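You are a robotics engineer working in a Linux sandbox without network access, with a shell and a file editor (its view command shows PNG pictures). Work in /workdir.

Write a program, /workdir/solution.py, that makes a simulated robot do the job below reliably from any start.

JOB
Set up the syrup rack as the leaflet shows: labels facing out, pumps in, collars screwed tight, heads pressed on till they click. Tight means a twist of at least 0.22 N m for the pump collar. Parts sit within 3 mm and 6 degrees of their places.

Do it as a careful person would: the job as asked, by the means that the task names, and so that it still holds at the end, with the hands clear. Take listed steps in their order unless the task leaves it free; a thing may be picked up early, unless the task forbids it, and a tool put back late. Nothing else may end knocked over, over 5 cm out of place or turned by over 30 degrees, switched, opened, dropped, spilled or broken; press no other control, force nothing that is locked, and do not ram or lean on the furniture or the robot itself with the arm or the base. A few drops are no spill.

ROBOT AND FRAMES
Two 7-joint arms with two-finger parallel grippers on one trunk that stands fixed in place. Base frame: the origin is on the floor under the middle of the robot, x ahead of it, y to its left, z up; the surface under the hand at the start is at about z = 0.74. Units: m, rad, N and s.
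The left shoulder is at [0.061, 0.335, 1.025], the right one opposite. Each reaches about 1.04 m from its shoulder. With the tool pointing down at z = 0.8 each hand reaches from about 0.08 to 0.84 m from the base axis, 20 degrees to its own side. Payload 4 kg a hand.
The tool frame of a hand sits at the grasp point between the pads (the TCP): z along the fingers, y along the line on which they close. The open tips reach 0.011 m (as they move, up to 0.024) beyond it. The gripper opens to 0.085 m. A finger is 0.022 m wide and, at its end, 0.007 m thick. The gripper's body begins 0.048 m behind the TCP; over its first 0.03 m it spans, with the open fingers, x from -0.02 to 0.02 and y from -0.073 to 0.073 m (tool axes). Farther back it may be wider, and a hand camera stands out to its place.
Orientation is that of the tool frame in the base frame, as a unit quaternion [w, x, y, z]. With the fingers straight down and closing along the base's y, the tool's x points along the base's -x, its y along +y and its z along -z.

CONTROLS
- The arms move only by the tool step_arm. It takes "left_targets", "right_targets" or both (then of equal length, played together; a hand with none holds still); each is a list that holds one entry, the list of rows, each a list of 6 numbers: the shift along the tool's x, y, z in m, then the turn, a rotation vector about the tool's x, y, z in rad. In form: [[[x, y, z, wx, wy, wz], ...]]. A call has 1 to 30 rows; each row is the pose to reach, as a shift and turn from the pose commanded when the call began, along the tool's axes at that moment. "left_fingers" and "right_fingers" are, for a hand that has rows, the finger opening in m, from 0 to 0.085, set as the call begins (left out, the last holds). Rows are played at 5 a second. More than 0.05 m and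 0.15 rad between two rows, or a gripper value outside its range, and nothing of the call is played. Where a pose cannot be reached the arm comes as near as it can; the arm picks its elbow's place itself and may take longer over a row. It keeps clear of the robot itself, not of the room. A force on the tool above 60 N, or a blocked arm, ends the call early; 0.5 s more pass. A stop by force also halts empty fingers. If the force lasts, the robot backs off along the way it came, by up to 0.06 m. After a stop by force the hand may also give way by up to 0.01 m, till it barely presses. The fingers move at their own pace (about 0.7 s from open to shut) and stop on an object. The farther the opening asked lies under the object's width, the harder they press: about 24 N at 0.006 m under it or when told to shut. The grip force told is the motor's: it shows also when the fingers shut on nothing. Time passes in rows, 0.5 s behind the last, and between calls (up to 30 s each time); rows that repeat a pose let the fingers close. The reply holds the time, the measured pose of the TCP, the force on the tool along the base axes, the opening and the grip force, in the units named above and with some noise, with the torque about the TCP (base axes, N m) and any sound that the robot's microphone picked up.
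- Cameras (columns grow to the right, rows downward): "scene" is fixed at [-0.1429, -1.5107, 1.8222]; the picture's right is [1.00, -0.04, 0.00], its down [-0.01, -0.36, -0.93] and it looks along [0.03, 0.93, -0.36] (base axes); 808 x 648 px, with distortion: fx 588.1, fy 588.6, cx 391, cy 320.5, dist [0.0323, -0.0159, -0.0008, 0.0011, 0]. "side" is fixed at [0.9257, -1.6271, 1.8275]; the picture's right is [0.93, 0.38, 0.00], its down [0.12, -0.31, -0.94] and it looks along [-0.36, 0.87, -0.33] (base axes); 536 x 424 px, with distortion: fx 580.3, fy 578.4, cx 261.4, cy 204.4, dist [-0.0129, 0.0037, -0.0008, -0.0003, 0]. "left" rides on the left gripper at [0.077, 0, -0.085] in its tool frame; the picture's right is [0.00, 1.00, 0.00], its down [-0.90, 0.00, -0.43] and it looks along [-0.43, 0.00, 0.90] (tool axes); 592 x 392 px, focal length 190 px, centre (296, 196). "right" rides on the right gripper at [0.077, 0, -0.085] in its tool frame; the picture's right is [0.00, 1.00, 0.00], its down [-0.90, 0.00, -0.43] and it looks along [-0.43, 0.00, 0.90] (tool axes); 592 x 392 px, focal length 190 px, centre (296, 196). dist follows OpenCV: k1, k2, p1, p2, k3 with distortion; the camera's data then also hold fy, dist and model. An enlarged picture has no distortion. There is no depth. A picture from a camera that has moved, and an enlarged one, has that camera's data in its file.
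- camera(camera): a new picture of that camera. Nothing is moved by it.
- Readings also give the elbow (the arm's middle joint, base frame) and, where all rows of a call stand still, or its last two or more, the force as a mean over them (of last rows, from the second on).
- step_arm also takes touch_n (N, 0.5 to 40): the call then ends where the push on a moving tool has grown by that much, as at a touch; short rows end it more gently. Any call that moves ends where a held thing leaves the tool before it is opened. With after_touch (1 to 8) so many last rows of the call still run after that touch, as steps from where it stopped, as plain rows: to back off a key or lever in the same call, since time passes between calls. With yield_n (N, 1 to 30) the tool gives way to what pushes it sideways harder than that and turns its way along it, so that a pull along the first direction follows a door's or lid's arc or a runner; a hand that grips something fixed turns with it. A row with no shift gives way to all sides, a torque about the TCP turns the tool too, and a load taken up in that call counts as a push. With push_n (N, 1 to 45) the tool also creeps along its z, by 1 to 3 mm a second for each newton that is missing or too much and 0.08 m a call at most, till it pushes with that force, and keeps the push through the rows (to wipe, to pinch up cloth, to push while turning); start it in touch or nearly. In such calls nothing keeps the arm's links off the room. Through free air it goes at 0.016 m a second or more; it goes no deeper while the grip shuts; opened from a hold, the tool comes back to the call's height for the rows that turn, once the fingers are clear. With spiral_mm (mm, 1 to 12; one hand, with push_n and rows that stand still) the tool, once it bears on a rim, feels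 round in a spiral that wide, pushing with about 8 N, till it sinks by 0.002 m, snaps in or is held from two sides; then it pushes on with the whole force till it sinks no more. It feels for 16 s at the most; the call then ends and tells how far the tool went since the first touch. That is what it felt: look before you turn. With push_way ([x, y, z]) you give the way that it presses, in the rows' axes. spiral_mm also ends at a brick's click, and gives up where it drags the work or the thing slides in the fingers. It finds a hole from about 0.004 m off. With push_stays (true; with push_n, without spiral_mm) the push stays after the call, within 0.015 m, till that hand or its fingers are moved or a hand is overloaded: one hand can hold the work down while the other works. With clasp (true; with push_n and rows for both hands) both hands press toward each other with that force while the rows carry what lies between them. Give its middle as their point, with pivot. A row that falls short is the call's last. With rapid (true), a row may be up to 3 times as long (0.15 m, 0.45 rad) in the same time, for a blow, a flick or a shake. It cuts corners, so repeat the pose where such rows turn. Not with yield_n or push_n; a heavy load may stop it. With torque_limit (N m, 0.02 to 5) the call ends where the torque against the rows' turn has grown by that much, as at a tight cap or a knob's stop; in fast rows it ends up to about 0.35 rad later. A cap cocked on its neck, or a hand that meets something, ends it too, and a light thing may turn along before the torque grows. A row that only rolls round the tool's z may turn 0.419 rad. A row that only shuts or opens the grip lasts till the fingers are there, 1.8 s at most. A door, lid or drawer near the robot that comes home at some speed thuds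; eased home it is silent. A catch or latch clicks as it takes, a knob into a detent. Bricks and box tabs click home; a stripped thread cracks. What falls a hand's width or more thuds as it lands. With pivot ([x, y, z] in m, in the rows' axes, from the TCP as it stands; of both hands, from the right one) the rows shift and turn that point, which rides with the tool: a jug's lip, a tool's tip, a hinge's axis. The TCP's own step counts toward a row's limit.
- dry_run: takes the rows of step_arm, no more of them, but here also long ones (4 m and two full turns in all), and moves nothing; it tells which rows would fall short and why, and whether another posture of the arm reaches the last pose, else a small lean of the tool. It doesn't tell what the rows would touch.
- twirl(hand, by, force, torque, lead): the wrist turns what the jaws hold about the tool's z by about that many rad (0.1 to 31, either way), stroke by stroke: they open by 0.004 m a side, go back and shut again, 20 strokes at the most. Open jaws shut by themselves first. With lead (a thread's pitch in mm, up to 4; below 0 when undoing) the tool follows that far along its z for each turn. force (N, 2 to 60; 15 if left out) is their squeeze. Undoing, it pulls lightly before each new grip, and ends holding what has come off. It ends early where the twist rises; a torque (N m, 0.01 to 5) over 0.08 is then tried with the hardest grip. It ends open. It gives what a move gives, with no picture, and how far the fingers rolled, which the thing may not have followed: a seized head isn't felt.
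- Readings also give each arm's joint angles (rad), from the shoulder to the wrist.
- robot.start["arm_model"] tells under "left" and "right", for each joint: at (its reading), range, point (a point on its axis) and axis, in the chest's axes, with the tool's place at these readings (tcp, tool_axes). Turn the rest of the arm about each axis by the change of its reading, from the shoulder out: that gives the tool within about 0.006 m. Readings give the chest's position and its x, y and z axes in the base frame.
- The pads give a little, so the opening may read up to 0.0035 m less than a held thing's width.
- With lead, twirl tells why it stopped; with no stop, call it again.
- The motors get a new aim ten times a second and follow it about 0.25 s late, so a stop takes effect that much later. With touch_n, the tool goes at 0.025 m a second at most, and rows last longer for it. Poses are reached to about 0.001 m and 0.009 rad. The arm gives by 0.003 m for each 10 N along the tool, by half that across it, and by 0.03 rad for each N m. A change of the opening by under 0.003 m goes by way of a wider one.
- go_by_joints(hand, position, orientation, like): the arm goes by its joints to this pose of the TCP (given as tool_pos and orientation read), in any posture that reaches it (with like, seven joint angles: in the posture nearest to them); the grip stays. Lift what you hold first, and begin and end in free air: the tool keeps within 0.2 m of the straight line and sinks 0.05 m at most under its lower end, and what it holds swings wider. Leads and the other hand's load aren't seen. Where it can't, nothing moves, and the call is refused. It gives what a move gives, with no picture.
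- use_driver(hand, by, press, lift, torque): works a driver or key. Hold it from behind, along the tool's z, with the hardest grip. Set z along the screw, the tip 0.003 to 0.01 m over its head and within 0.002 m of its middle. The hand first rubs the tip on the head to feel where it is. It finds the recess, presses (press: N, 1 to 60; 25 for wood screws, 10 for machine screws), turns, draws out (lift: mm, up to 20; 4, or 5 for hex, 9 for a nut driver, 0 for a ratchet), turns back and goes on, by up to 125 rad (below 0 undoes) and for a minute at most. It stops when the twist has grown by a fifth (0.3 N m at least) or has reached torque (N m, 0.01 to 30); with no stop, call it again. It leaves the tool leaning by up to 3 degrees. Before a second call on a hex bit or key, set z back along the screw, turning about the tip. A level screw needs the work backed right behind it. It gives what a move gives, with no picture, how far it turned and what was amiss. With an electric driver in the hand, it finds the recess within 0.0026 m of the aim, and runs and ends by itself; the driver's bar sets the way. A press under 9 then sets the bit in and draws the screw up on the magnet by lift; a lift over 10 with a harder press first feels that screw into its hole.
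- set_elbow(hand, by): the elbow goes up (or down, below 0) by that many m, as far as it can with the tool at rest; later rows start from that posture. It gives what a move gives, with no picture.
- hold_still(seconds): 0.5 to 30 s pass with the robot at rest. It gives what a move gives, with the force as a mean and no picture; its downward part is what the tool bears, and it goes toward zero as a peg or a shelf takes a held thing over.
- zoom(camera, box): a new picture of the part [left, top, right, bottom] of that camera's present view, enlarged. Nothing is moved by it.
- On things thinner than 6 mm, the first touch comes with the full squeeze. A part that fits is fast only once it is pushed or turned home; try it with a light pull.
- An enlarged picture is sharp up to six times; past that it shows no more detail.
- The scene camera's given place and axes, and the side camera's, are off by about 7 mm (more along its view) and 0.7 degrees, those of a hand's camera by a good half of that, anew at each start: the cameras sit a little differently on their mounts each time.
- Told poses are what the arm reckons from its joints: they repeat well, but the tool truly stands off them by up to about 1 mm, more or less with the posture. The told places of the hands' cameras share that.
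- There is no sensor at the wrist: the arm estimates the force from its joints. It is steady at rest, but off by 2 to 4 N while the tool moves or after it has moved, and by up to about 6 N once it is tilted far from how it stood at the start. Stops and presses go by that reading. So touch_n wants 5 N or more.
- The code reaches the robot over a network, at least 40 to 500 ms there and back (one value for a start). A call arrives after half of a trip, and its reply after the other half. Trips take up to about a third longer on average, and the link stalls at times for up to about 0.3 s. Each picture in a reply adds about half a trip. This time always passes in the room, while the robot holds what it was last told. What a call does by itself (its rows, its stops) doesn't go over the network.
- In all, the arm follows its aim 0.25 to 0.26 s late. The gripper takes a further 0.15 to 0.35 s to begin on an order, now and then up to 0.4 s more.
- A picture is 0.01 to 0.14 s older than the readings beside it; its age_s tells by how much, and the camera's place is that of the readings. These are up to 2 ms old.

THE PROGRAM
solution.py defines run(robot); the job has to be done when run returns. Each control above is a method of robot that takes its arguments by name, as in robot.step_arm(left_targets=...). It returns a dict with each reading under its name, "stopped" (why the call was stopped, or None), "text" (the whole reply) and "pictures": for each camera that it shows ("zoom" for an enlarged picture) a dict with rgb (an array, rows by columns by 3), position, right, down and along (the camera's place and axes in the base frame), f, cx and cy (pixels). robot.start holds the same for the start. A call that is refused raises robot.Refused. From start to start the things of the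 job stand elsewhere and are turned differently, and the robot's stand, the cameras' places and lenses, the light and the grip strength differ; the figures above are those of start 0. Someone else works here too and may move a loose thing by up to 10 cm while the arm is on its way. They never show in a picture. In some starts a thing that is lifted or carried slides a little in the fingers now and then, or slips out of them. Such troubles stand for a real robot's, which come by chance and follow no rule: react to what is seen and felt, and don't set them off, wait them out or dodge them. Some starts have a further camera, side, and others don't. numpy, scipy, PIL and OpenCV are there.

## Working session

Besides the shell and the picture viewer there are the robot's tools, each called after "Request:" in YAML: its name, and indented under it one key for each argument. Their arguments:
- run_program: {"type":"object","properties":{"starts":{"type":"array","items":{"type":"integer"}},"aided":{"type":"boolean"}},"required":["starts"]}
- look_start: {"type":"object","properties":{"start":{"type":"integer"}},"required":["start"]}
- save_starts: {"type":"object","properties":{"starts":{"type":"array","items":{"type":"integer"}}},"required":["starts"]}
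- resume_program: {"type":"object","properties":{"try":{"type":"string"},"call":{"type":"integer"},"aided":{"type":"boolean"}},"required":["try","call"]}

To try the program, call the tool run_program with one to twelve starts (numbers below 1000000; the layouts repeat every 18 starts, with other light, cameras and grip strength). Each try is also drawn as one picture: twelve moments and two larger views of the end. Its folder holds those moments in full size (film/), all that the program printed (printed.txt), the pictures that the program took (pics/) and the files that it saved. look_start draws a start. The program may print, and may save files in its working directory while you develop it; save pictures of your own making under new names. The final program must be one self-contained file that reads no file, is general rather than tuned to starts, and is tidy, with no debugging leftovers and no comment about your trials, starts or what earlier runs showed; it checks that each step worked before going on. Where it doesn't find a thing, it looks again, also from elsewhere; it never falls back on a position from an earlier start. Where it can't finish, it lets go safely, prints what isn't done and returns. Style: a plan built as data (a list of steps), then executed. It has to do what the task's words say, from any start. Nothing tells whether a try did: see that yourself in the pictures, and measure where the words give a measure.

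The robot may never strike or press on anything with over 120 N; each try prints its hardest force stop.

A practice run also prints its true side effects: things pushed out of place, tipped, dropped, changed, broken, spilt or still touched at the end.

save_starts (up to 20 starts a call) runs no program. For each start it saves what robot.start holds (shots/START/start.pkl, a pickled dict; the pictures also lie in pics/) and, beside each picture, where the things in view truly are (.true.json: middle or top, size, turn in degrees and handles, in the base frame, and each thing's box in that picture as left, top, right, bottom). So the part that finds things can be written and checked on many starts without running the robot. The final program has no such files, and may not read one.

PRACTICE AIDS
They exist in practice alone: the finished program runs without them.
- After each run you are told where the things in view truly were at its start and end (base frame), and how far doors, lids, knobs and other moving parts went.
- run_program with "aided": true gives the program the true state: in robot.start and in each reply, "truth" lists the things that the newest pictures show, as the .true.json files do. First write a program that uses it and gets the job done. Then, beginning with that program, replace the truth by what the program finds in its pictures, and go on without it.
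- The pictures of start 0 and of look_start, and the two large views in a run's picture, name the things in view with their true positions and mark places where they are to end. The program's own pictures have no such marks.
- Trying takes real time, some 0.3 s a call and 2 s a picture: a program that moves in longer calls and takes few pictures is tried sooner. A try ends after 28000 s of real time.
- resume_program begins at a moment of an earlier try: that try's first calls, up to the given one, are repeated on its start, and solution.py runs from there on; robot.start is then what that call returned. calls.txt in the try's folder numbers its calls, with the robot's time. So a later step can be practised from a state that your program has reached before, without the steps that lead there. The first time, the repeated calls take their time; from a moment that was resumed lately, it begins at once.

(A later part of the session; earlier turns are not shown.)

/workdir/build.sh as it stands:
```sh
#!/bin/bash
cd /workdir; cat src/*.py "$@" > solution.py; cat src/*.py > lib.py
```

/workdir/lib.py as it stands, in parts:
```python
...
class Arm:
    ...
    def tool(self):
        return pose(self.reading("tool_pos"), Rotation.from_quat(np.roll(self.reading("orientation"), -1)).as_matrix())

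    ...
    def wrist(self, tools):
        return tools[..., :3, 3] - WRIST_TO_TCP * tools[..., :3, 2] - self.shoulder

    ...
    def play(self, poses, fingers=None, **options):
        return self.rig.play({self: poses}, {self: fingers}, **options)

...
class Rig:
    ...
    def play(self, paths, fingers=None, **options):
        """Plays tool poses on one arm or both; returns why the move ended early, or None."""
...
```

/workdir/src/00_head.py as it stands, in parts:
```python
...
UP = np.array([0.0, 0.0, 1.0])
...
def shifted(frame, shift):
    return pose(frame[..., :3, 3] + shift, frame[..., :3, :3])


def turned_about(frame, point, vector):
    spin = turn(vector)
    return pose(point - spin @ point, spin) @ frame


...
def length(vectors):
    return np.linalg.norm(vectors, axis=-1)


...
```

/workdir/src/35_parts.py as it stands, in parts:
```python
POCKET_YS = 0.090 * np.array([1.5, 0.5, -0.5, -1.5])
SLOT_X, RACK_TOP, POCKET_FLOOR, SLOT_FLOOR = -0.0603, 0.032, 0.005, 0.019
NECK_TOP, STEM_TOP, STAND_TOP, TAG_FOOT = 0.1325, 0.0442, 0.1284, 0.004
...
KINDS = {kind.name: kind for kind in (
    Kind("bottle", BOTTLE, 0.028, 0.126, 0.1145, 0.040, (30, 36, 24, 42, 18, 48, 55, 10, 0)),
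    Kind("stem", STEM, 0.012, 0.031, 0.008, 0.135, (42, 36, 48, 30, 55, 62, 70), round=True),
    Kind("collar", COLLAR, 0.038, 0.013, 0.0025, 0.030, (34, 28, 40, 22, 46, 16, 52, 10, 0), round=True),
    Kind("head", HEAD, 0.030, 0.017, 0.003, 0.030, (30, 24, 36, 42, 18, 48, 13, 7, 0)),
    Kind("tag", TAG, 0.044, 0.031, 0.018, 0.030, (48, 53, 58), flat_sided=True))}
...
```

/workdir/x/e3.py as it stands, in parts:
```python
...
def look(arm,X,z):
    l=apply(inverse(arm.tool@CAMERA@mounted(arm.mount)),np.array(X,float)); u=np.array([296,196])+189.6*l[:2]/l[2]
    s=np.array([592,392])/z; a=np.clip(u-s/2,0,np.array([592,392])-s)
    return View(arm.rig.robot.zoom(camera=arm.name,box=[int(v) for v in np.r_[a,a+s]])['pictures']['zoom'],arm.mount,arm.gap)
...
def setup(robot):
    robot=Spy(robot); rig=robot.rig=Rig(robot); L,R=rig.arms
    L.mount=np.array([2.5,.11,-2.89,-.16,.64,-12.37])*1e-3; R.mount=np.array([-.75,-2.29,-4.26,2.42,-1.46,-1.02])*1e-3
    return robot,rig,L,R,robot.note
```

```bash
cd /workdir && sed -n 62,100p src/20_vision.py; tail -25 src/35_parts.py; cat src/50_plan.py
```

```text
def peaks(strength, offsets, weight=1.0):
    """Offset and height of the best peak in each row of edge strengths."""
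    before, here, after = strength[:, :-2], strength[:, 1:-1], strength[:, 2:]
    score = np.where((here > before) & (here >= after), (strength * weight)[:, 1:-1], 0)
    row, at = np.arange(len(strength)), score.argmax(1)
    a, b, c = before[row, at], here[row, at], after[row, at]
    fine = np.clip(0.5 * (a - c) / np.minimum(a - 2 * b + c, -1e-9), -1, 1)
    return offsets[at + 1] + fine * (offsets[1] - offsets[0]), np.where(score[row, at] > 0, b, 0)


def best_shift(strength, offsets, jacobian, spread, count=500):
    """The change of parameters that lays the most outline points on edges, by shrinking random search."""
    random = np.random.default_rng(0)
    mean, scatter = np.zeros(len(spread)), np.diag(np.square(spread))
    step = offsets[1] - offsets[0]
    for blur in np.geomspace(max(len(offsets) / 16, 1), 0.8, 6):
        soft = np.pad(cv2.GaussianBlur(strength, (0, 1), blur), ((0, 0), (1, 1)))
        tries = random.multivariate_normal(mean, scatter, count)
        at = np.clip(np.round((tries @ jacobian.T - offsets[0]) / step).astype(int) + 1, 0, len(offsets) + 1)
        good = tries[np.argsort(-soft[np.arange(len(soft)), at].sum(1))[:count // 12]]
        mean, scatter = good.mean(0), 1.3 * np.atleast_2d(np.cov(good.T))
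    return mean


def robust_step(jacobian, misses, weights, offset, spread, scale):
    """Gauss-Newton step that shrugs off outliers and holds the parameters near their first guess."""
    step, prior = np.zeros(len(spread)), 1 / np.square(spread)
    for widen in (3, 2, 1, 1):
        share = weights / (1 + ((misses - jacobian @ step) / (scale * widen)) ** 2) ** 2 / scale ** 2
        step = np.linalg.solve((jacobian.T * share) @ jacobian + np.diag(prior),
                               (jacobian.T * share) @ misses - prior * offset)
    return step


def calibrate_mount(pictures):
    """How the hand camera sits on its mount, from the open gripper's outline; also the share of edges found."""
    counts = np.maximum(4, (length(GRIPPER_EDGES[:, 1] - GRIPPER_EDGES[:, 0]) * 1000).astype(int).clip(0, 20))
    points = np.concatenate([np.linspace(a, b, n) for (a, b), n in zip(GRIPPER_EDGES, counts)])
    ahead = points + np.repeat(GRIPPER_EDGES[:, 1] - GRIPPER_EDGES[:, 0], counts, 0) * 0.01
    Kind("bottle", BOTTLE, 0.028, 0.126, 0.1145, 0.040, (30, 36, 24, 42, 18, 48, 55, 10, 0)),
    Kind("stem", STEM, 0.012, 0.031, 0.008, 0.135, (42, 36, 48, 30, 55, 62, 70), round=True),
    Kind("collar", COLLAR, 0.038, 0.013, 0.0025, 0.030, (34, 28, 40, 22, 46, 16, 52, 10, 0), round=True),
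    Kind("head", HEAD, 0.030, 0.017, 0.003, 0.030, (30, 24, 36, 42, 18, 48, 13, 7, 0)),
    Kind("tag", TAG, 0.044, 0.031, 0.018, 0.030, (48, 53, 58), flat_sided=True))}


@dataclass(eq=False)
class Thing:
    """Something on the table, and its pose as last measured."""
    shape: Shape
    frame: np.ndarray
    kind: Kind = None
    flavour: str = None
    front_known: bool = True
    placed: bool = False

    @property
    def position(self):
        return self.frame[:3, 3]

    @property
    def middle(self):
        return apply(self.frame, self.shape.middle)


# ---------------------------------------------------------------------------- planning

REACH, TOO_NEAR, HOVER = 0.718, 0.29, 0.035


def clearance(tools, balls, things, enough=0.03):
    """For each tool pose, the least room (up to enough) between the balls and the things or the table."""
    tools = np.asarray(tools)
    centres = apply(tools.reshape(-1, 4, 4), balls[:, :3])
    radii = np.broadcast_to(balls[:, 3], centres.shape[:2])
    room = np.minimum(centres[..., 2] - TABLE_Z - radii + np.where(radii < 0.005, enough, 0), enough)
    flat, radii, least = centres.reshape(-1, 3), radii.ravel(), room.reshape(-1)
    low = np.flatnonzero(flat[:, 2] - radii < TABLE_Z + 0.24)
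    for thing in things:
        corners = apply(thing.frame, thing.shape.corners)
        near = low if corners[:, 2].max() < TABLE_Z + 0.21 else np.arange(len(flat))
        for axis in range(3):
            value, swell = flat[near, axis], radii[near] + enough
            near = near[(value > corners[:, axis].min() - swell) & (value < corners[:, axis].max() + swell)]
        if len(near):
            local = apply(inverse(thing.frame), flat[near])
            gaps = np.min([solid.distance(local) for solid in thing.shape.solids], 0) - radii[near]
            least[near] = np.minimum(least[near], gaps)
    return room.min(1).reshape(tools.shape[:-2])


def part_balls(shape, frame=np.eye(4)):
    """A part as balls that fill its solids."""
    balls = []
    for solid in shape.solids:
        radius = max(solid.half.min(), 0.005)
        spans = [np.linspace(-1, 1, int(np.ceil(1.5 * (half - radius) / radius)) + 1) * (half - radius)
                 if half > 1.1 * radius else [0.0] for half in solid.half]
        grid = np.stack(np.meshgrid(*spans), -1).reshape(-1, 3)
        if solid.turned:
            grid[:, :2] *= np.minimum(1, max(solid.half[0] - radius, 0) / (length(grid[:, :2]) + 1e-9))[:, None]
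        balls.append(np.c_[apply(frame, grid + solid.middle), np.full(len(grid), radius * (1 if solid.turned else 1.3))])
    return np.concatenate(balls)


def strain(arm, tools):
    """How awkward tool poses are for the arm with its elbow up; infinite where it cannot reach."""
    wrist = arm.wrist(tools)
    span = length(wrist)
    bend = np.arccos(np.clip((span ** 2 + FOREARM ** 2 - UPPER_ARM ** 2) / (2 * span * FOREARM), -1, 1))
    slope = (np.arcsin(wrist[..., 2] / span) - bend)[..., None]
    out = unit(wrist * [1, 1, 0])
    forearm, under = out * np.cos(slope) + UP * np.sin(slope), out * np.sin(slope) - UP * np.cos(slope)
    fingers, camera = tools[..., :3, 2], tools[..., :3, 0]
    ahead, down = (fingers * forearm).sum(-1), (fingers * under).sum(-1)
    twist = np.arccos(np.clip((unit((camera + fingers) * [1, 1, 0]) * out).sum(-1), -1, 1))
    cost = (np.clip(span - 0.69, 0, None) / 0.03) ** 2 + 3 * np.clip(0.2 - down, 0, None) + 0.3 * twist ** 2
    possible = (span < REACH) & (span > TOO_NEAR) & (ahead > np.cos(1.88)) & (twist < 2.85)
    return np.where(possible & (wrist[..., 0] > 0.15), cost, np.inf)


def posture_cost(joints):
    return 0.5 * joints[..., 2] ** 2 + 0.15 * joints[..., 4] ** 2 + np.clip(0.2 - joints[..., 5], 0, 0.5)


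def within_reach(arm, tool):
    """The pose drawn in toward the shoulder as far as it must be."""
    wrist = arm.wrist(tool)
    level = np.sqrt(max(REACH ** 2 - wrist[2] ** 2, 0.01))
    return shifted(tool, -unit(wrist * [1, 1, 0]) * max(length(wrist[:2]) - level, 0))


def route(arm, start, goal, balls, things):
    """Stops of the lowest way from start to goal that keeps clear of the things; None if there is none."""
    ends = clearance([start, goal], balls, things)
    low = min(start[2, 3], goal[2, 3])
    for height in np.r_[low, np.arange(low + 0.03, TABLE_Z + 0.42, 0.03)]:
        lifted = [within_reach(arm, shifted(end, UP * (height - end[2, 3]))) for end in (start, goal)
                  if height > end[2, 3] + 0.005]
        way = arm.path([start, *lifted, goal], 0.4)
        away = np.stack([length(way[:, :3, 3] - end[:3, 3]) for end in (start, goal)], 1)
        needed = np.minimum((ends - 0.003 + 0.15 * np.clip(away - 0.06, 0, None)).min(1), 0.018)
        rising = np.any([length(way[:, :2, 3] - end[:2, 3]) < 0.002 for end in (start, goal)], 0)
        needed[rising] = np.minimum(needed[rising], min(0.005, ends.min() - 0.001))
        if (clearance(way, balls, things) >= needed).all():
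            return [*lifted, goal]
    return None


def rehearse(arm, ways, things, joints=None):
    """Cost of each way (a list of stops) as the arm would go it; infinite where it would stick or brush a thing."""
    paths = [arm.path(way) for way in ways]
    count = max(map(len, paths))
    padded = np.stack([np.concatenate([path, np.repeat(path[-1:], count - len(path), 0)]) for path in paths])
    track, kept = arm.follow(arm.joints if joints is None else joints, padded)
    places = arm.chain(track[:, ::2].reshape(-1, 7))[1]
    links = pose(np.stack([places[:, 3], (places[:, 3] + places[:, 4]) / 2, places[:, 4]], 1))
    room = clearance(links, np.array([[0, 0, 0, 0.052]]), things).reshape(len(ways), -1).min(1)
    swing = abs(np.diff(track, axis=1, prepend=track[:, :1])).max(2)
    cost = 0.02 * np.array([len(path) for path in paths]) + np.clip(swing - 0.22, 0, None).sum(1)
    return np.where(kept & (room > 0.01), cost + posture_cost(track[:, -1]), np.inf)


def grasp(kind, heading, lean):
    """Tool poses in a part's frame that hold it between the ends of the pads."""
    axes = leaning(heading, lean)
    depth = np.minimum((kind.grip_height - kind.grip_floor - 0.011 * np.sin(lean)) / np.cos(lean), 0.011)
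    return pose(UP * kind.grip_height - axes[..., 2] * (finger_tip(kind.width) - depth)[..., None], axes)


def grasps(kind):
    """All the ways to hold a kind of part, and what each costs."""
    headings = [0.0] if kind.flat_sided else np.radians(np.arange(-180, 180, 10))
    heading, lean = (grid.ravel() for grid in np.meshgrid(headings, np.radians(kind.leans)))
    return grasp(kind, heading, lean), ((lean - np.radians(kind.leans[0])) / np.radians(14)) ** 2


def opening(kind):
    return kind.width + 0.014


def access(arm, kind, frames, holds, things, rise):
    """Cost of the hand holding a part at the frames in those ways and rising from there; infinite where it cannot."""
    tools = frames @ holds
    cost = np.maximum(strain(arm, tools), strain(arm, shifted(tools, UP * rise)))
    usable = np.isfinite(cost)
    if usable.any():
        balls = gripper_balls(opening(kind))
        room = np.min([clearance(shifted(tools[usable], UP * up), balls, things, 0.014) for up in (0, HOVER)], 0)
        cost[usable] += np.where(room > 0.001, 6 * (1 - room / 0.014) ** 2, np.inf)
    return cost
```

```bash
cd /workdir && cat x/dbg.py x/e3.py x/e4.py; cat x/e1.py; cat show.py
```

```text
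import pickle,time
np.set_printoptions(precision=4,suppress=True,linewidth=160)
class Spy:
    """logs every call and saves every picture"""
    def __init__(s,robot): s.r=robot; s.start=robot.start; s.Refused=robot.Refused; s.n=0; s.rig=None; s.truth=robot.start.get('truth'); s.f=open('log.txt','w'); s.t0=time.time()
    def note(s,*a): print('   ',*a,file=s.f,flush=True)
    def __getattr__(s,name):
        def call(**k):
            r=getattr(s.r,name)(**k); s.n+=1
            if r.get('truth'): s.truth=r['truth']
            if name in('camera','zoom'):
                p=list(r['pictures'].values())[0]; a=[a for a in s.rig.arms if a.name==k['camera']] if s.rig else None
                if a: pickle.dump((p,a[0].mount,a[0].gap,r.get('truth')),open('p%03d.pkl'%s.n,'wb'))
                print(s.n,name,k['camera'],round(p['f']/189.6,1),file=s.f,flush=True)
            elif 'clock' in r:
                hs=[h for h in('left','right') if h+'_targets' in k or k.get('hand')==h] or ['left','right']
                o={a:(len(b[0]) if 'targets' in a else np.round(b,4).tolist() if not isinstance(b,(str,bool)) else b) for a,b in k.items()}
                ex=[l for l in r['text'].split('\n') if not l.startswith(('left_','right_','chest','clock')) and 'joints allow' not in l]
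                print(s.n,'t=%.1f/%d/%d'%(r['clock'],time.time()-s.t0,time.process_time()),name[:4],' '.join(f'{a.replace("left_","L").replace("right_","R").replace("targets","")}={b}' for a,b in o.items()),'|',*[f"{r[h+'_tool_pos']} F{r[h+'_ft_force']} T{r[h+'_torque']} g{r[h+'_finger_gap']}/{r[h+'_grasp_force']} q{np.round(r[h+'_joint angles'],1).tolist()}".replace(', ',',') for h in hs],r['stopped'] or '',*ex,file=s.f,flush=True)
            return r
        return call
def T(x,y,z,az,t): return pose([x,y,z],leaning(np.radians(az),np.radians(t)))
def look(arm,X,z):
    l=apply(inverse(arm.tool@CAMERA@mounted(arm.mount)),np.array(X,float)); u=np.array([296,196])+189.6*l[:2]/l[2]
    s=np.array([592,392])/z; a=np.clip(u-s/2,0,np.array([592,392])-s)
    return View(arm.rig.robot.zoom(camera=arm.name,box=[int(v) for v in np.r_[a,a+s]])['pictures']['zoom'],arm.mount,arm.gap)
def d6(a,b): return np.r_[(a-b)[:3,3]*1e3,np.degrees(turn_of(a[:3,:3]@b[:3,:3].T))].round(2)
FLAT=np.array([.002,.002,0,0,0,.03])
def over(arm,goal,h): arm.go(within_reach(arm,shifted(arm.aim,UP*max(0,h-arm.aim[2,3]))),within_reach(arm,shifted(goal,UP*max(0,h-goal[2,3]))),goal)
def pick(arm,kind,frame,heading,lean,h,screens=()):
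    g=grasp(kind,np.radians(heading),np.radians(lean)); N=arm.rig.robot.note
    arm.play([arm.aim],opening(kind)); over(arm,shifted(frame@g,UP*HOVER),h)
    v=look(arm,apply(frame,UP*kind.grip_height),3); f,m=fit(kind.shape,frame,[v],FLAT*[1,1,1,1,1,not kind.round],screens=screens); N('hover',kind.name,d6(f,frame),m)
    arm.go(arm.exact(f@g),speed=.35); N('at',d6(arm.tool,f@g)); arm.play([arm.aim],0.0)
    held=inverse(arm.tool)@f; arm.go(shifted(arm.aim,UP*kind.lift),speed=.4); return inhand(arm,kind,held)[0]
def inhand(arm,kind,held,X=None,z=3):
    v=look(arm,apply(arm.tool@held,UP*kind.grip_height) if X is None else X,z); g=v.tool@held
    f,m=fit(kind.shape,g,[v],[.002,.001,.002,.01,.04,.01],pose(apply(g,UP*kind.grip_height),v.tool[:3,:3]))
    arm.rig.robot.note('inhand',d6(inverse(v.tool)@f,held),m,'pos',f[:3,3],'tilt',np.degrees(tilt_of(f)).round(1),[(t['centre'],t['yaw'],t['tilt']) for t in arm.rig.robot.truth if kind.name in t['name'] and length(t['centre'][:2]-f[:2,3])<.02])
    return inverse(v.tool)@f,v
def setup(robot):
    robot=Spy(robot); rig=robot.rig=Rig(robot); L,R=rig.arms
    L.mount=np.array([2.5,.11,-2.89,-.16,.64,-12.37])*1e-3; R.mount=np.array([-.75,-2.29,-4.26,2.42,-1.46,-1.02])*1e-3
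    return robot,rig,L,R,robot.note
def run(robot):
    robot,rig,L,R,N=setup(robot); K=KINDS
    rig.play({a:[a.aim@pose([0,0,0],turn(UP*-np.sign(a.axes[6]@a.tip[:3,2])*np.sign(a.joints[6])*3*s)) for s in np.linspace(0,1,9)[1:]] for a in rig.arms})
    rig.play({a:a.path([a.aim,T(.45,a.side*.4,1.08,0,15)]) for a in rig.arms})
    for a in rig.arms:
        rig.reply=robot.go_by_joints(hand=a.name,position=a.aim[:3,3].tolist(),orientation=rig.reply[a.name+'_orientation'],like=[-.2,0,0,1.8,0,1.1,.2]); a.aim=a.tool
    rack=upright(.7075,0,.74)
    held=pick(L,K['bottle'],upright(.743,.46,.74,np.radians(80)),-50,36,1.0)
    tg=rack@upright(0,.045,POCKET_FLOOR); over(L,shifted(tg@inverse(held),UP*.04),1.03)
    held,v=inhand(L,K['bottle'],held,z=2); f,m=fit(RACK,rack,[v],FLAT*[1,1,1,1,1,.1],screens=[Thing(BOTTLE,v.tool@held)]); N('rack',d6(f,rack),m); rack=f
    tg=rack@upright(0,.045,POCKET_FLOOR); g=tg@inverse(held); L.go(L.exact(shifted(g,UP*.032))); N('at',d6(L.tool,g))
    L.go(L.exact(shifted(g,UP*-.006)),speed=.2,touch_n=8); N('at',d6(L.tool,g)); inhand(L,K['bottle'],held)
    L.play([L.aim],.044); L.go(shifted(L.aim,UP*.04)); bottle,m=fit(BOTTLE,tg,[look(L,apply(tg,UP*.12),3)],FLAT+[0,0,.002,0,0,0]); N('bottle',d6(bottle,tg),m,[t for t in robot.truth if t['name']=='banana bottle'])
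    over(L,T(.45,.45,1.08,0,15),1.0)
    stand=Thing(STAND,upright(.645,-.295,.74))
    held=pick(R,K['stem'],upright(.68,-.265,.74+STAND_TOP),20,42,1.0,[stand])
    tg=tg@upright(0,0,NECK_TOP); over(R,shifted(tg@inverse(held),UP*.135),1.05); held,v=inhand(R,K['stem'],held)
    b,m=fit(BOTTLE,bottle,[v],FLAT,screens=[Thing(STEM,v.tool@held)]); N('bottle',d6(b,bottle),m)
    g=b@upright(0,0,NECK_TOP)@inverse(held); R.go(R.exact(shifted(g,UP*.128))); R.go(R.exact(shifted(g,UP*-.005)),speed=.2,touch_n=8); N('at',d6(R.tool,g)); inhand(R,K['stem'],held)
    R.play([R.aim],.04); R.go(shifted(R.aim,[-.03,0,.03])); stem,m=fit(STEM,tg,[look(R,apply(tg,UP*.02),4)],[.002,.002,.001,.02,.02,0],screens=[Thing(BOTTLE,shifted(b,-UP*.002))]); N('stem',d6(stem,tg),m,[t for t in robot.truth if t['name']=='pump stem'])
    over(R,T(.45,-.45,1.08,0,15),1.0)
    held=pick(L,K['collar'],upright(.714,.322,.74),10,34,.97)
    g=tg@upright(0,0,STEM_TOP+.004)@inverse(held); over(L,shifted(g,[-.035,0,.003]),.96); held,v=inhand(L,K['collar'],held,apply(tg,[-.02,0,.045]),3.5)
    stem,m=fit(STEM,tg,[v],[.002,.002,.001,.02,.02,0],screens=[Thing(BOTTLE,shifted(bottle,-UP*.002)),Thing(COLLAR,v.tool@held)]); N('stem',d6(stem,tg),m)
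    g=pose(apply(stem,UP*STEM_TOP))@inverse(held); L.go(L.exact(shifted(g,UP*.004)),speed=.4); N('at',d6(L.tool,g)); L.go(L.exact(shifted(g,UP*.002))); N('at',d6(L.tool,g)); inhand(L,K['collar'],held,z=5)
    L.go(L.exact(shifted(g,UP*-.06)),speed=.2,touch_n=8); N('collar foot over neck top',(L.tool@held)[:3,3]-stem[:3,3]); inhand(L,K['collar'],held,z=5); N(held.tolist())
import pickle,time
def snap(rig,arm,name,X=None,z=1):
    if z==1: p=rig.robot.camera(camera=arm.name)['pictures'][arm.name]
    else:
        l=apply(inverse(arm.tool@CAMERA@mounted(arm.mount)),np.array(X,float)); u=np.array([296,196])+189.6*l[:2]/l[2]
        s=np.array([592,392])/z; a=np.clip(u-s/2,0,np.array([592,392])-s)
        p=rig.robot.zoom(camera=arm.name,box=[int(v) for v in np.r_[a,a+s]])['pictures']['zoom']
    pickle.dump((p,arm.mount,arm.gap),open(name+'.pkl','wb')); return p
def T(x,y,z,az,t): return pose([x,y,z],leaning(np.radians(az),np.radians(t)))
def begin(robot):
    rig=Rig(robot); L,R=rig.arms
    paths={}
    for a in rig.arms:
        sg=np.sign(a.axes[6]@a.tip[:3,2]); by=-sg*np.sign(a.joints[6])*3.0
        paths[a]=[a.aim@pose([0,0,0],turn(UP*by*s)) for s in np.linspace(0,1,9)[1:]]
    print(rig.play(paths),rig.reply['clock'])
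    print(rig.play({a:a.path([a.aim,T(.58,y,1.08,0,28)]) for a,y in((L,.28),(R,-.2))}),rig.reply['clock'],L.joints,R.joints)
    for a in rig.arms:
        p0=robot.start['pictures'][a.name]; p=snap(rig,a,'s1'+a.name); a.mount,q=calibrate_mount([p0,p]); print(a.mount.round(4),q)
        pickle.dump((p0,a.mount,a.gap),open('s0'+a.name+'.pkl','wb'));pickle.dump((p,a.mount,a.gap),open('s1'+a.name+'.pkl','wb'))
    return rig,L,R
import sys,pickle,cv2,numpy as np
def load(f):
    from lib import View
    return View(*pickle.load(open(f,'rb'))[:3])
def grid(ims,cols,out='v/a.png',sc=1):
    ims=[cv2.resize(np.ascontiguousarray(i).astype(np.uint8),None,fx=sc,fy=sc,interpolation=cv2.INTER_AREA if sc<1 else cv2.INTER_CUBIC) for i in ims]
    H=max(i.shape[0] for i in ims);W=max(i.shape[1] for i in ims); R=(len(ims)+cols-1)//cols
    M=np.zeros((R*H,cols*W,3),np.uint8)
    for k,i in enumerate(ims): M[k//cols*H:k//cols*H+i.shape[0],k%cols*W:k%cols*W+i.shape[1]]=i[...,::-1]
    cv2.imwrite(out,M)
if __name__=='__main__':
    d=sys.argv[1]; ims=[]
    for n in sys.argv[4:]:
        im=pickle.load(open(f'{d}/{n}.pkl','rb'))[0]['rgb'].copy(); cv2.putText(im,n,(3,14),0,0.5,(255,255,0),1); ims.append(im)
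    grid(ims,int(sys.argv[2]),sc=float(sys.argv[3]))
def rect(v,o,ex,ey,xr,yr,res,step,label=2):
    xs=np.arange(xr[0],xr[1],res);ys=np.arange(yr[1],yr[0],-res)
    P=np.array(o)+(xs[None,:,None]*np.array(ex)+ys[:,None,None]*np.array(ey))/1000
    from lib import sample
    im=sample(v.rgb,v.project(P),cv2.INTER_CUBIC).clip(0,255).astype(np.uint8); ov=im.copy()
    for k in range(int(np.ceil(xr[0]/step)),int(xr[1]/step)+1):
        u=int(round((k*step-xr[0])/res)); cv2.line(ov,(u,0),(u,9999),(0,255,255),1)
    for k in range(int(np.ceil(yr[0]/step)),int(yr[1]/step)+1):
        u=int(round((yr[1]-k*step)/res)); cv2.line(ov,(0,u),(9999,u),(0,255,255),1)
    im=cv2.addWeighted(im,.72,ov,.28,0)
    for k in range(int(np.ceil(xr[0]/step)),int(xr[1]/step)+1):
        if k%label==0: cv2.putText(im,str(k*step),(int((k*step-xr[0])/res)+1,10),0,.35,(255,0,0),1)
    for k in range(int(np.ceil(yr[0]/step)),int(yr[1]/step)+1):
        if k%label==0: cv2.putText(im,str(k*step),(0,int((yr[1]-k*step)/res)-1),0,.35,(255,0,0),1)
    return im
def vert(v,xy,xr,zr,res,step):
    d=np.r_[np.array(xy)-v.eye[:2],0]; d/=np.linalg.norm(d)
    return rect(v,[*xy,.74],[d[1],-d[0],0],[0,0,1],xr,zr,res,step)
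def tri(vs,us):
    A=0;b=0
    for v,u in zip(vs,us):
        d=v.ray(u);d/=np.linalg.norm(d);M=np.eye(3)-np.outer(d,d);A=A+M;b=b+M@v.eye
    return np.linalg.solve(A,b)
def over(v,items,screens=(),im=None,sc=1):
    from lib import outline,apply
    if im is None: im=cv2.resize(v.rgb.clip(0,255).astype(np.uint8),None,fx=sc,fy=sc,interpolation=cv2.INTER_CUBIC)
    for sh,fr in items:
        P,_=outline(sh,fr,v,screens)
        for u in v.project(apply(fr,P)): cv2.circle(im,tuple(int(round(((k+.5)*sc-.5)*8)) for k in u),7,(0,255,255),-1,cv2.LINE_AA,3)
    return im
def dimfit(make,x0,frame,views,spread,reach=.003,it=5,span=.0012):
    """fits dims x (mm) of shape make(x) together with the pose"""
    import lib as l
    from scipy.spatial import cKDTree
    x=np.array(x0,float)
    frame,m=l.fit(make(x),frame,views,spread,reach=reach)
    for _ in range(it):
        J=[];M=[];W=[];G=[]
        sh=make(x); shs=[]
        for e in np.eye(len(x)):
            s=make(x+.15*e); s.spacing=1e-5; shs.append(s)
        for v in views:
            P,N=l.outline(sh,frame,v)
            if len(P)<5: continue
            size=np.linalg.norm(l.apply(frame,sh.middle)-v.eye)/v.focal; u=v.project(l.apply(frame,P)); sp=max(span,2*size); off=np.linspace(-sp,sp,31)
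            mi,h=l.peaks(l.edge_strength(v,u,N,off/size),off,np.exp(-.5*(off/sp)**2)); j=[]
            b=l.pose(frame[:3,3])
            for e in np.eye(6): j.append(((v.project(l.apply(b@l.mounted(e*1e-5)@l.inverse(b)@frame,P))-u)*N).sum(1)*size/1e-5)
            for s in shs:
                Q,_=l.outline(s,frame,v); d,k=cKDTree(Q).query(P); j.append(np.clip(((v.project(l.apply(frame,Q[k]))-u)*N).sum(1)*size/.15e-3,-2,2)*(d<.002))
            J.append(np.array(j).T);M.append(mi);W.append(h*(h>.25));G.append(np.full(len(h),.0002+.5*size))
        st=l.robust_step(np.vstack(J),np.hstack(M),np.hstack(W),0,np.r_[np.maximum(spread,1e-6),[.001]*len(x)],np.hstack(G))
        frame=b@l.mounted(st[:6])@l.inverse(b)@frame; x+=st[6:]*1e3
    print('dims',x.round(2),'pos',frame[:3,3].round(4),'yaw',np.degrees(l.yaw_of(frame)).round(2),'match',round(m,2),round(l.fit(make(x),frame,views,spread)[1],2))
    return make(x),frame
```

```bash
cd /workdir && ls runs/008_start2 && python3 show.py runs/008_start2 4 0.7 p007 p011 p013 p016 p019 p023 p027 p029 p032 p035 p039 p043 p045 p048 p050
```

```text
calls.txt
film
film.png
log.txt
p007.pkl
p011.pkl
p013.pkl
p016.pkl
p019.pkl
p023.pkl
p027.pkl
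p029.pkl
p032.pkl
p035.pkl
p039.pkl
p043.pkl
p045.pkl
p048.pkl
p050.pkl
pics
printed.txt
solution.py
```

View /workdir/v/a.png

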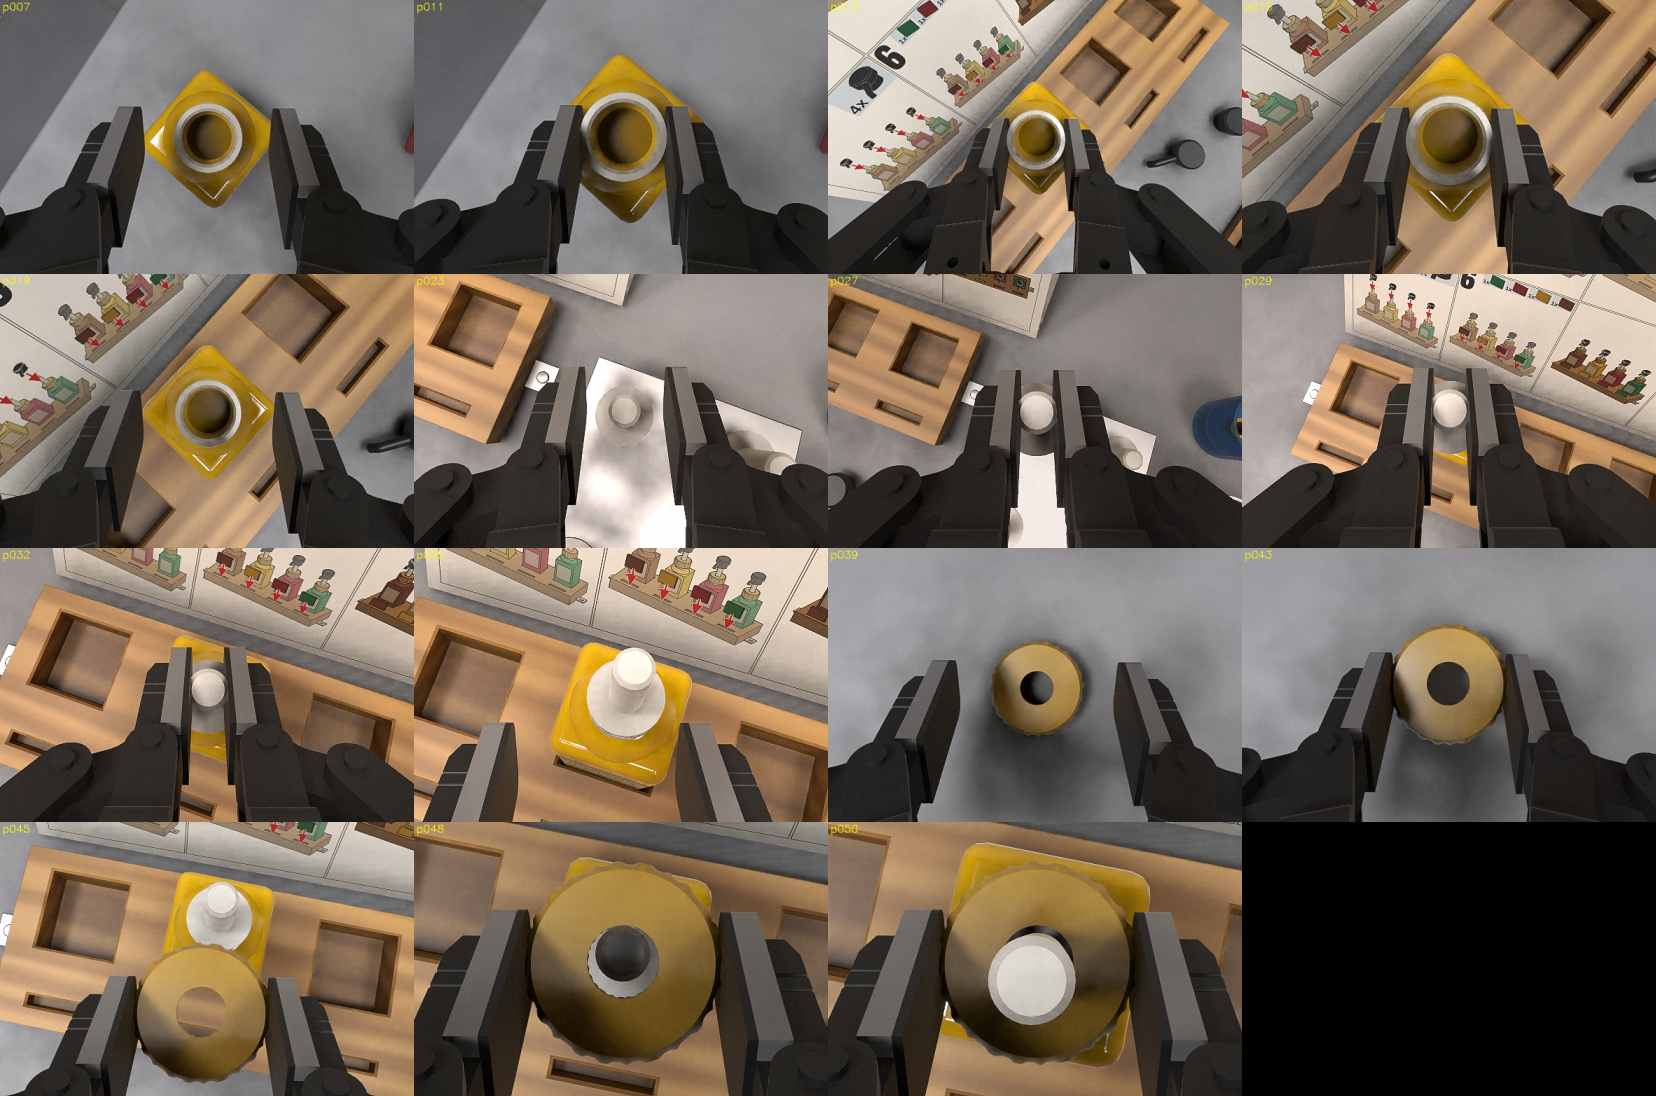

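```bash
cd /workdir && sed -i 's/SLOT_X, RACK_TOP, POCKET_FLOOR, SLOT_FLOOR = -0.0603, 0.032, 0.005, 0.019/SLOT_X, RACK_TOP, POCKET_FLOOR, SLOT_FLOOR = -0.0603, 0.032, 0.006, 0.019/' src/35_parts.py && cat > x/e5.py <<'EOF'
def run(robot):
    robot,rig,L,R,N=setup(robot); K=KINDS
    held=np.array([[0.8223612647445565, 0.1491332270049316, 0.5490730651296131, -0.0065225646843671825], [0.17795708697526566, -0.9840379686464598, 0.0007426017961588093, -3.143828308974084e-05], [0.5404194902508702, 0.09710075625475556, -0.8357740231017855, 0.02912621639258739], [0.0, 0.0, 0.0, 1.0]])
    c=(L.tool@held)[:3,3]; N(c)
    def tr(): 
        v=look(L,c+UP*.02,4); N([(t['name'][:8],t['centre'],t['yaw'],t['tilt']) for t in robot.truth if length(t['centre'][:2]-c[:2])<.02]); return v
    def head(): return np.degrees(np.arctan2(L.aim[1,2],L.aim[0,2]))
    def swing(to,dz=0,step=8,**o):
        a=to-head(); n=int(np.ceil(abs(a)/step))
        P=[shifted(turned_about(L.aim,c,UP*np.radians(a*s)),UP*dz*s*abs(a)/360) for s in np.linspace(0,1,n+1)[1:]]
        return L.play(P,**o)
    N([(h,round(float(length(L.wrist(turned_about(L.aim,c,UP*np.radians(h-head()))))),3)) for h in range(-90,60,10)])
    L.play([L.aim]*3)
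    for k in range(6):
        for to in ([-10,-30,-50,-70] if k==0 else [0,-20,-45,-70]):
            s=swing(to,-.003,torque_limit=.4)
            N('head',head(),'z',L.tool[2,3])
            if s: break
        L.play([L.aim]*3)
        tr()
        L.play([L.aim],.046); L.play([L.aim]*3)
        if s: tr(); break
        swing(22,.0,step=24,rapid=True); L.play([L.aim],0.0); L.play([L.aim]*3)
EOF
./build.sh x/dbg.py x/e3.py x/e5.py
```

```text
(no output)
```

Request:
resume_program:
  try: "008_start2"
  call: 50
  aided: true

```text
start 2: the program ran to its end; ended at 200 s after 67 calls; force stops 0; side effects: sy collar0 is still touched; picture: runs/009_start2/film.png
truly, at the start (base frame, m): caramel bottle middle [0.401, 0.189, 0.806], turned -82.0 degrees; pump stem middle [0.61, -0.265, 0.83], turned -90.0 degrees; caramel tag middle [0.485, -0.009, 0.763], turned -90.0 degrees; banana bottle middle [0.743, 0.46, 0.806], turned -10.0 degrees; pump stem middle [0.61, -0.325, 0.83], turned -90.0 degrees; banana tag middle [0.485, 0.147, 0.763], turned -90.0 degrees; cherry bottle middle [0.829, 0.316, 0.806], turned 94.0 degrees; pump stem middle [0.68, -0.265, 0.83], turned -90.0 degrees; cherry tag middle [0.485, -0.087, 0.763], turned -90.0 degrees; mint bottle middle [0.385, 0.33, 0.806], turned -18.0 degrees; pump stem middle [0.68, -0.325, 0.83], turned -90.0 degrees; mint tag middle [0.485, 0.069, 0.763], turned -90.0 degrees; pump collar middle [0.714, 0.322, 0.749], turned -171.0 degrees; pump head middle [0.587, -0.032, 0.752], turned 147.0 degrees; pump collar middle [0.552, 0.163, 0.749], turned 119.0 degrees; pump head middle [0.554, -0.115, 0.752], turned -33.0 degrees
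truly, at the end (base frame, m): caramel bottle middle [0.401, 0.189, 0.806], turned -82.0 degrees; pump stem middle [0.61, -0.265, 0.83], turned -90.0 degrees; caramel tag middle [0.485, -0.009, 0.763], turned -90.0 degrees; banana bottle middle [0.708, 0.045, 0.813], turned -92.0 degrees; pump stem middle [0.61, -0.325, 0.83], turned -90.0 degrees; banana tag middle [0.485, 0.147, 0.763], turned -90.0 degrees; cherry bottle middle [0.829, 0.316, 0.806], turned 94.0 degrees; pump stem middle [0.708, 0.046, 0.842], turned -91.0 degrees; cherry tag middle [0.485, -0.087, 0.763], turned -90.0 degrees; mint bottle middle [0.385, 0.33, 0.806], turned -18.0 degrees; pump stem middle [0.68, -0.325, 0.83], turned -90.0 degrees; mint tag middle [0.485, 0.069, 0.763], turned -90.0 degrees; pump collar middle [0.708, 0.046, 0.877], turned 7.0 degrees; pump head middle [0.587, -0.032, 0.752], turned 147.0 degrees; pump collar middle [0.552, 0.163, 0.749], turned 119.0 degrees; pump head middle [0.554, -0.115, 0.752], turned -33.0 degrees
```

```bash
cd /workdir && cat runs/009_start2/log.txt | sed 's/ q\[[^]]*\]//; s/torque_limit/tl/' | cut -c1-260
```

```text
    [0.7075 0.0457 0.8717]
    [(-90, 0.669), (-80, 0.639), (-70, 0.611), (-60, 0.586), (-50, 0.566), (-40, 0.551), (-30, 0.543), (-20, 0.542), (-10, 0.548), (0, 0.561), (10, 0.58), (20, 0.604), (30, 0.631), (40, 0.661), (50, 0.692)]
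1 t=94.3/2/0 step L=3 | [0.697,0.0438,0.8996] F[1.8,1.6,1.9] T[-0.28,0.4,-0.26] g0.0379/29.5 
2 t=95.7/5/0 step tl=0.4 L=3 | [0.6969,0.0477,0.8994] F[1.5,-0.5,-1.9] T[-0.22,-0.09,-0.29] g0.0379/29.6 
    head -9.931281572677007 z 0.8994
3 t=97.3/9/0 step tl=0.4 L=3 | [0.6979,0.0513,0.8996] F[1.5,-1.7,-1.5] T[0.04,0.07,-0.11] g0.0379/29.1 
    head -30.019858284593077 z 0.8996
4 t=98.7/12/0 step tl=0.4 L=3 | [0.7006,0.0542,0.8995] F[1.5,-1.4,-2.8] T[-0.21,-0.38,-0.15] g0.0379/29.5 
    head -50.07187378045923 z 0.8995
5 t=100.2/15/0 step tl=0.4 L=3 | [0.7041,0.0567,0.8994] F[-1.6,-3.3,-3.1] T[0.1,-0.32,0.13] g0.0379/29.9 
    head -70.10729794356894 z 0.8994
6 t=101.6/17/0 step L=3 | [0.704,0.0565,0.8993] F[-1.8,-2.5,-4.2] T[0.01,-0.35,0.16] g0.0379/29.9 
7 zoom left 4.0
    [('banana b', [0.708, 0.046, 0.813], -91.0, 1), ('pump ste', [0.707, 0.047, 0.842], -92.0, 1), ('pump col', [0.708, 0.047, 0.881], 109.0, 1)]
8 t=103.8/21/0 step L=1 Lfingers=0.046 | [0.7036,0.0564,0.8993] F[-1.2,-0.2,-2.8] T[-0.09,-0.09,-0.12] g0.0461/0.0 
9 t=105.2/22/0 step L=3 | [0.7037,0.0564,0.8994] F[-0.9,-0.4,-2.9] T[-0.08,-0.06,-0.13] g0.0461/0.1 
10 t=108.1/26/0 step rapid=True L=4 | [0.6964,0.0411,0.8988] F[0.5,0.9,1.2] T[-0.13,0.29,-0.28] g0.0461/0.0 
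11 t=110.0/29/0 step L=1 Lfingers=0.0 | [0.6964,0.0409,0.8986] F[0.9,-0.1,0.0] T[0.01,0.15,-0.3] g0.0379/29.8 
12 t=111.5/31/0 step L=3 | [0.6964,0.041,0.8986] F[0.8,-0.2,0.2] T[0.0,0.18,-0.32] g0.0379/29.8 
13 t=113.0/35/0 step tl=0.4 L=3 | [0.6954,0.0456,0.8986] F[1.2,-1.5,0.4] T[0.14,0.09,-0.09] g0.0379/30.1 
    head -0.03965895549845615 z 0.8986
14 t=114.4/37/0 step tl=0.4 L=3 | [0.6965,0.0496,0.8985] F[-1.0,-0.1,0.1] T[-0.21,-0.25,-0.21] g0.0379/29.6 
    head -19.95001852954158 z 0.8985
15 t=116.0/41/0 step tl=0.4 L=4 | [0.6988,0.0542,0.8985] F[-1.8,-1.3,-1.8] T[-0.21,-0.5,-0.07] g0.0379/29.5 
    head -44.92985446759076 z 0.8985
16 t=117.6/45/0 step tl=0.4 L=4 | [0.7037,0.0576,0.8984] F[-3.6,-1.5,-1.9] T[-0.22,-0.72,0.13] g0.0379/30.0 
    head -70.04511405999838 z 0.8984
17 t=119.0/49/0 step L=3 | [0.7036,0.0573,0.8984] F[-2.5,-1.0,-3.0] T[-0.22,-0.63,0.05] g0.0379/29.9 
18 zoom left 4.0
    [('banana b', [0.708, 0.046, 0.813], -92.0, 0), ('pump ste', [0.707, 0.046, 0.842], -93.0, 0), ('pump col', [0.708, 0.046, 0.88], 18.0, 0)]
19 t=121.0/52/0 step L=1 Lfingers=0.046 | [0.7035,0.0573,0.8984] F[-3.1,-1.7,-2.3] T[-0.13,-0.53,-0.02] g0.0461/0.0 
20 t=122.4/54/0 step L=3 | [0.7036,0.0573,0.8984] F[-3.3,-1.0,-2.2] T[-0.22,-0.56,-0.05] g0.0461/0.1 
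21 t=125.3/56/0 step rapid=True L=4 | [0.6966,0.0409,0.8979] F[3.2,0.7,2.2] T[-0.27,0.55,-0.16] g0.0461/0.0 
22 t=127.2/60/0 step L=1 Lfingers=0.0 | [0.6963,0.0412,0.8981] F[4.7,0.0,1.9] T[-0.38,0.55,-0.2] g0.0377/28.8 
23 t=128.6/63/0 step L=3 | [0.6963,0.0413,0.8982] F[4.7,-0.3,2.0] T[-0.38,0.54,-0.18] g0.0377/30.1 
24 t=130.1/66/0 step tl=0.4 L=3 | [0.6952,0.0453,0.8979] F[2.1,-0.8,-0.4] T[-0.19,-0.13,-0.29] g0.0377/29.8 
    head 0.051045347840320075 z 0.8979
25 t=131.5/70/0 step tl=0.4 L=3 | [0.696,0.0492,0.8978] F[1.4,-1.8,1.2] T[-0.05,-0.04,-0.17] g0.0377/29.8 
    head -19.94553673293527 z 0.8978
26 t=133.1/73/0 step tl=0.4 L=4 | [0.6985,0.0537,0.8979] F[-0.3,-0.1,-1.2] T[-0.37,-0.26,-0.15] g0.0377/29.6 
    head -44.87537112178414 z 0.8979
27 t=134.7/76/0 step tl=0.4 L=4 | [0.7028,0.0575,0.8976] F[-1.9,-1.8,-0.4] T[-0.05,-0.51,0.07] g0.0377/29.2 
    head -69.91451792653258 z 0.8976
28 t=136.2/79/0 step L=3 | [0.7027,0.0574,0.8975] F[-1.4,-1.8,0.3] T[-0.1,-0.54,0.1] g0.0377/29.1 
29 zoom left 4.0
    [('banana b', [0.708, 0.046, 0.813], -91.0, 0), ('pump ste', [0.707, 0.046, 0.842], -92.0, 0), ('pump col', [0.707, 0.046, 0.879], -74.0, 1)]
30 t=138.0/83/0 step L=1 Lfingers=0.046 | [0.7025,0.0575,0.8971] F[-0.5,-0.9,-4.3] T[-0.26,-0.33,-0.11] g0.0461/0.0 
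31 t=139.5/84/0 step L=3 | [0.7026,0.0574,0.8974] F[-1.7,-0.5,-3.6] T[-0.23,-0.45,-0.04] g0.0461/0.0 
32 t=143.1/87/0 step rapid=True L=4 | [0.6968,0.0415,0.8967] F[1.2,0.6,1.6] T[-0.16,0.34,-0.16] g0.0461/0.0 
33 t=146.0/92/0 step L=1 Lfingers=0.0 | [0.6963,0.0407,0.8962] F[3.1,1.2,0.4] T[-0.26,0.54,-0.14] g0.0377/29.5 
34 t=147.4/94/0 step L=3 | [0.6964,0.0405,0.897] F[2.2,2.1,0.8] T[-0.38,0.52,-0.21] g0.0377/29.8 
35 t=148.8/97/0 step tl=0.4 L=3 | [0.696,0.0451,0.8968] F[2.2,0.4,0.4] T[-0.24,0.36,-0.15] g0.0377/29.9 
    head 0.05493042312921992 z 0.8968
36 t=150.3/101/0 step tl=0.4 L=3 | [0.6962,0.0496,0.8966] F[1.4,-0.7,-0.3] T[0.09,-0.1,-0.09] g0.0377/29.6 
    head -19.98312426513584 z 0.8966
37 t=151.9/105/0 step tl=0.4 L=4 | [0.6985,0.0535,0.8968] F[-1.4,-1.7,-4.0] T[-0.1,-0.47,-0.1] g0.0377/29.9 
    head -44.90932616274931 z 0.8968
38 t=153.5/109/0 step tl=0.4 L=4 | [0.7027,0.0569,0.8957] F[-0.5,-0.8,-2.8] T[-0.15,-0.24,-0.08] g0.0377/29.9 
    head -69.87443201427412 z 0.8957
39 t=154.9/112/0 step L=3 | [0.7025,0.0567,0.8957] F[-0.6,0.5,-2.0] T[-0.16,-0.26,-0.07] g0.0377/30.0 
40 zoom left 4.0
    [('banana b', [0.707, 0.046, 0.813], -91.0, 1), ('pump ste', [0.707, 0.046, 0.842], -92.0, 1), ('pump col', [0.707, 0.046, 0.878], -167.0, 1)]
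41 t=157.7/117/0 step L=1 Lfingers=0.046 | [0.7028,0.0566,0.8962] F[-2.0,0.5,-2.7] T[-0.18,-0.26,0.05] g0.0456/0.0 
42 t=159.1/119/0 step L=3 | [0.7028,0.0568,0.8963] F[-1.5,1.2,-2.2] T[-0.25,-0.19,-0.01] g0.0456/0.1 
43 t=162.1/122/0 step rapid=True L=4 | [0.696,0.0397,0.8964] F[2.2,0.3,2.6] T[-0.14,0.5,-0.33] g0.0456/0.2 
44 t=163.7/125/0 step L=1 Lfingers=0.0 | [0.6959,0.0402,0.8963] F[1.5,1.3,0.9] T[-0.23,0.26,-0.43] g0.0372/29.6 
45 t=165.1/128/0 step L=3 | [0.6959,0.0402,0.8963] F[1.2,1.5,1.5] T[-0.28,0.25,-0.45] g0.0372/29.1 
46 t=166.5/131/0 step tl=0.4 L=3 | [0.6948,0.0452,0.8962] F[1.1,0.2,1.0] T[-0.23,0.27,-0.18] g0.0372/29.6 
    head 0.025353461449650033 z 0.8962
47 t=168.0/134/0 step tl=0.4 L=3 | [0.6957,0.0494,0.896] F[2.8,1.5,0.3] T[-0.05,0.31,-0.24] g0.0372/29.3 
    head -20.027259738040232 z 0.896
48 t=169.8/139/0 step tl=0.4 L=4 | [0.6986,0.0536,0.8956] F[-0.8,-0.3,-2.5] T[0.03,-0.35,-0.13] g0.0372/29.7 
    head -45.00161441101691 z 0.8956
49 t=171.5/143/0 step tl=0.4 L=4 | [0.7033,0.0573,0.8956] F[-1.8,-1.3,-3.5] T[-0.11,-0.49,0.09] g0.0372/30.0 
    head -69.98520835839534 z 0.8956
50 t=172.9/148/0 step L=3 | [0.7033,0.0572,0.8956] F[-1.5,-1.5,-2.4] T[0.0,-0.52,0.14] g0.0372/29.5 
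51 zoom left 4.0
    [('banana b', [0.708, 0.045, 0.813], -92.0, 0), ('pump ste', [0.708, 0.045, 0.842], -91.0, 0), ('pump col', [0.708, 0.045, 0.877], 100.0, 0)]
52 t=174.8/153/0 step L=1 Lfingers=0.046 | [0.7034,0.0573,0.8956] F[-1.6,0.2,-1.9] T[-0.24,-0.29,0.01] g0.0463/0.0 
53 t=176.2/155/0 step L=3 | [0.7034,0.0573,0.8956] F[-2.1,-0.3,-1.6] T[-0.17,-0.35,0.07] g0.0463/0.1 
54 t=179.2/158/0 step rapid=True L=4 | [0.6961,0.0416,0.8954] F[1.9,1.0,1.2] T[-0.4,0.18,-0.22] g0.0463/0.1 
55 t=181.2/162/0 step L=1 Lfingers=0.0 | [0.6957,0.0407,0.8955] F[1.9,-0.7,2.0] T[-0.26,0.27,-0.15] g0.0368/30.1 
56 t=182.6/167/0 step L=3 | [0.6957,0.0407,0.8955] F[2.4,-1.4,1.4] T[-0.13,0.29,-0.06] g0.0368/30.2 
57 t=184.0/171/0 step tl=0.4 L=3 | [0.695,0.0454,0.8952] F[0.6,0.1,2.4] T[-0.01,0.3,-0.17] g0.0368/29.1 
    head 0.10468809438740782 z 0.8952
58 t=185.4/176/0 step tl=0.4 L=3 | [0.6956,0.0496,0.8951] F[0.4,1.2,-1.2] T[-0.2,-0.38,-0.29] g0.0368/30.3 
    head -19.964753841354852 z 0.8951
59 t=187.0/181/0 step tl=0.4 L=4 | [0.6987,0.0541,0.8947] F[0.9,1.4,-2.3] T[-0.34,-0.13,-0.48] g0.0368/30.0 
    head -45.01439292541918 z 0.8947
60 t=188.6/186/0 step tl=0.4 L=4 | [0.7034,0.0574,0.8948] F[-2.8,-1.0,-1.0] T[-0.02,-0.44,0.01] g0.0368/29.8 
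    head -70.01755990630855 z 0.8948
61 t=190.1/191/0 step L=3 | [0.7033,0.0573,0.8948] F[-3.0,-0.8,-1.1] T[-0.03,-0.48,0.01] g0.0368/30.1 
62 zoom left 4.0
    [('banana b', [0.708, 0.045, 0.813], -92.0, 0), ('pump ste', [0.708, 0.045, 0.842], -92.0, 0), ('pump col', [0.708, 0.045, 0.876], 7.0, 0)]
63 t=192.0/196/0 step L=1 Lfingers=0.046 | [0.7034,0.0573,0.8949] F[-2.8,-0.3,-0.8] T[-0.14,-0.35,-0.06] g0.0461/0.1 
64 t=193.4/200/0 step L=3 | [0.7033,0.0573,0.8948] F[-3.0,-0.8,-1.5] T[-0.13,-0.39,-0.04] g0.0461/0.1 
65 t=196.5/204/0 step rapid=True L=4 | [0.6957,0.0413,0.895] F[1.9,1.2,0.4] T[-0.25,0.1,-0.32] g0.0461/0.0 
66 t=198.4/209/0 step L=1 Lfingers=0.0 | [0.6956,0.0408,0.8948] F[3.0,0.8,0.9] T[-0.27,0.29,-0.21] g0.0368/29.1 
67 t=199.8/212/0 step L=3 | [0.6956,0.0408,0.8948] F[2.7,0.6,1.6] T[-0.26,0.32,-0.2] g0.0368/28.9 
```

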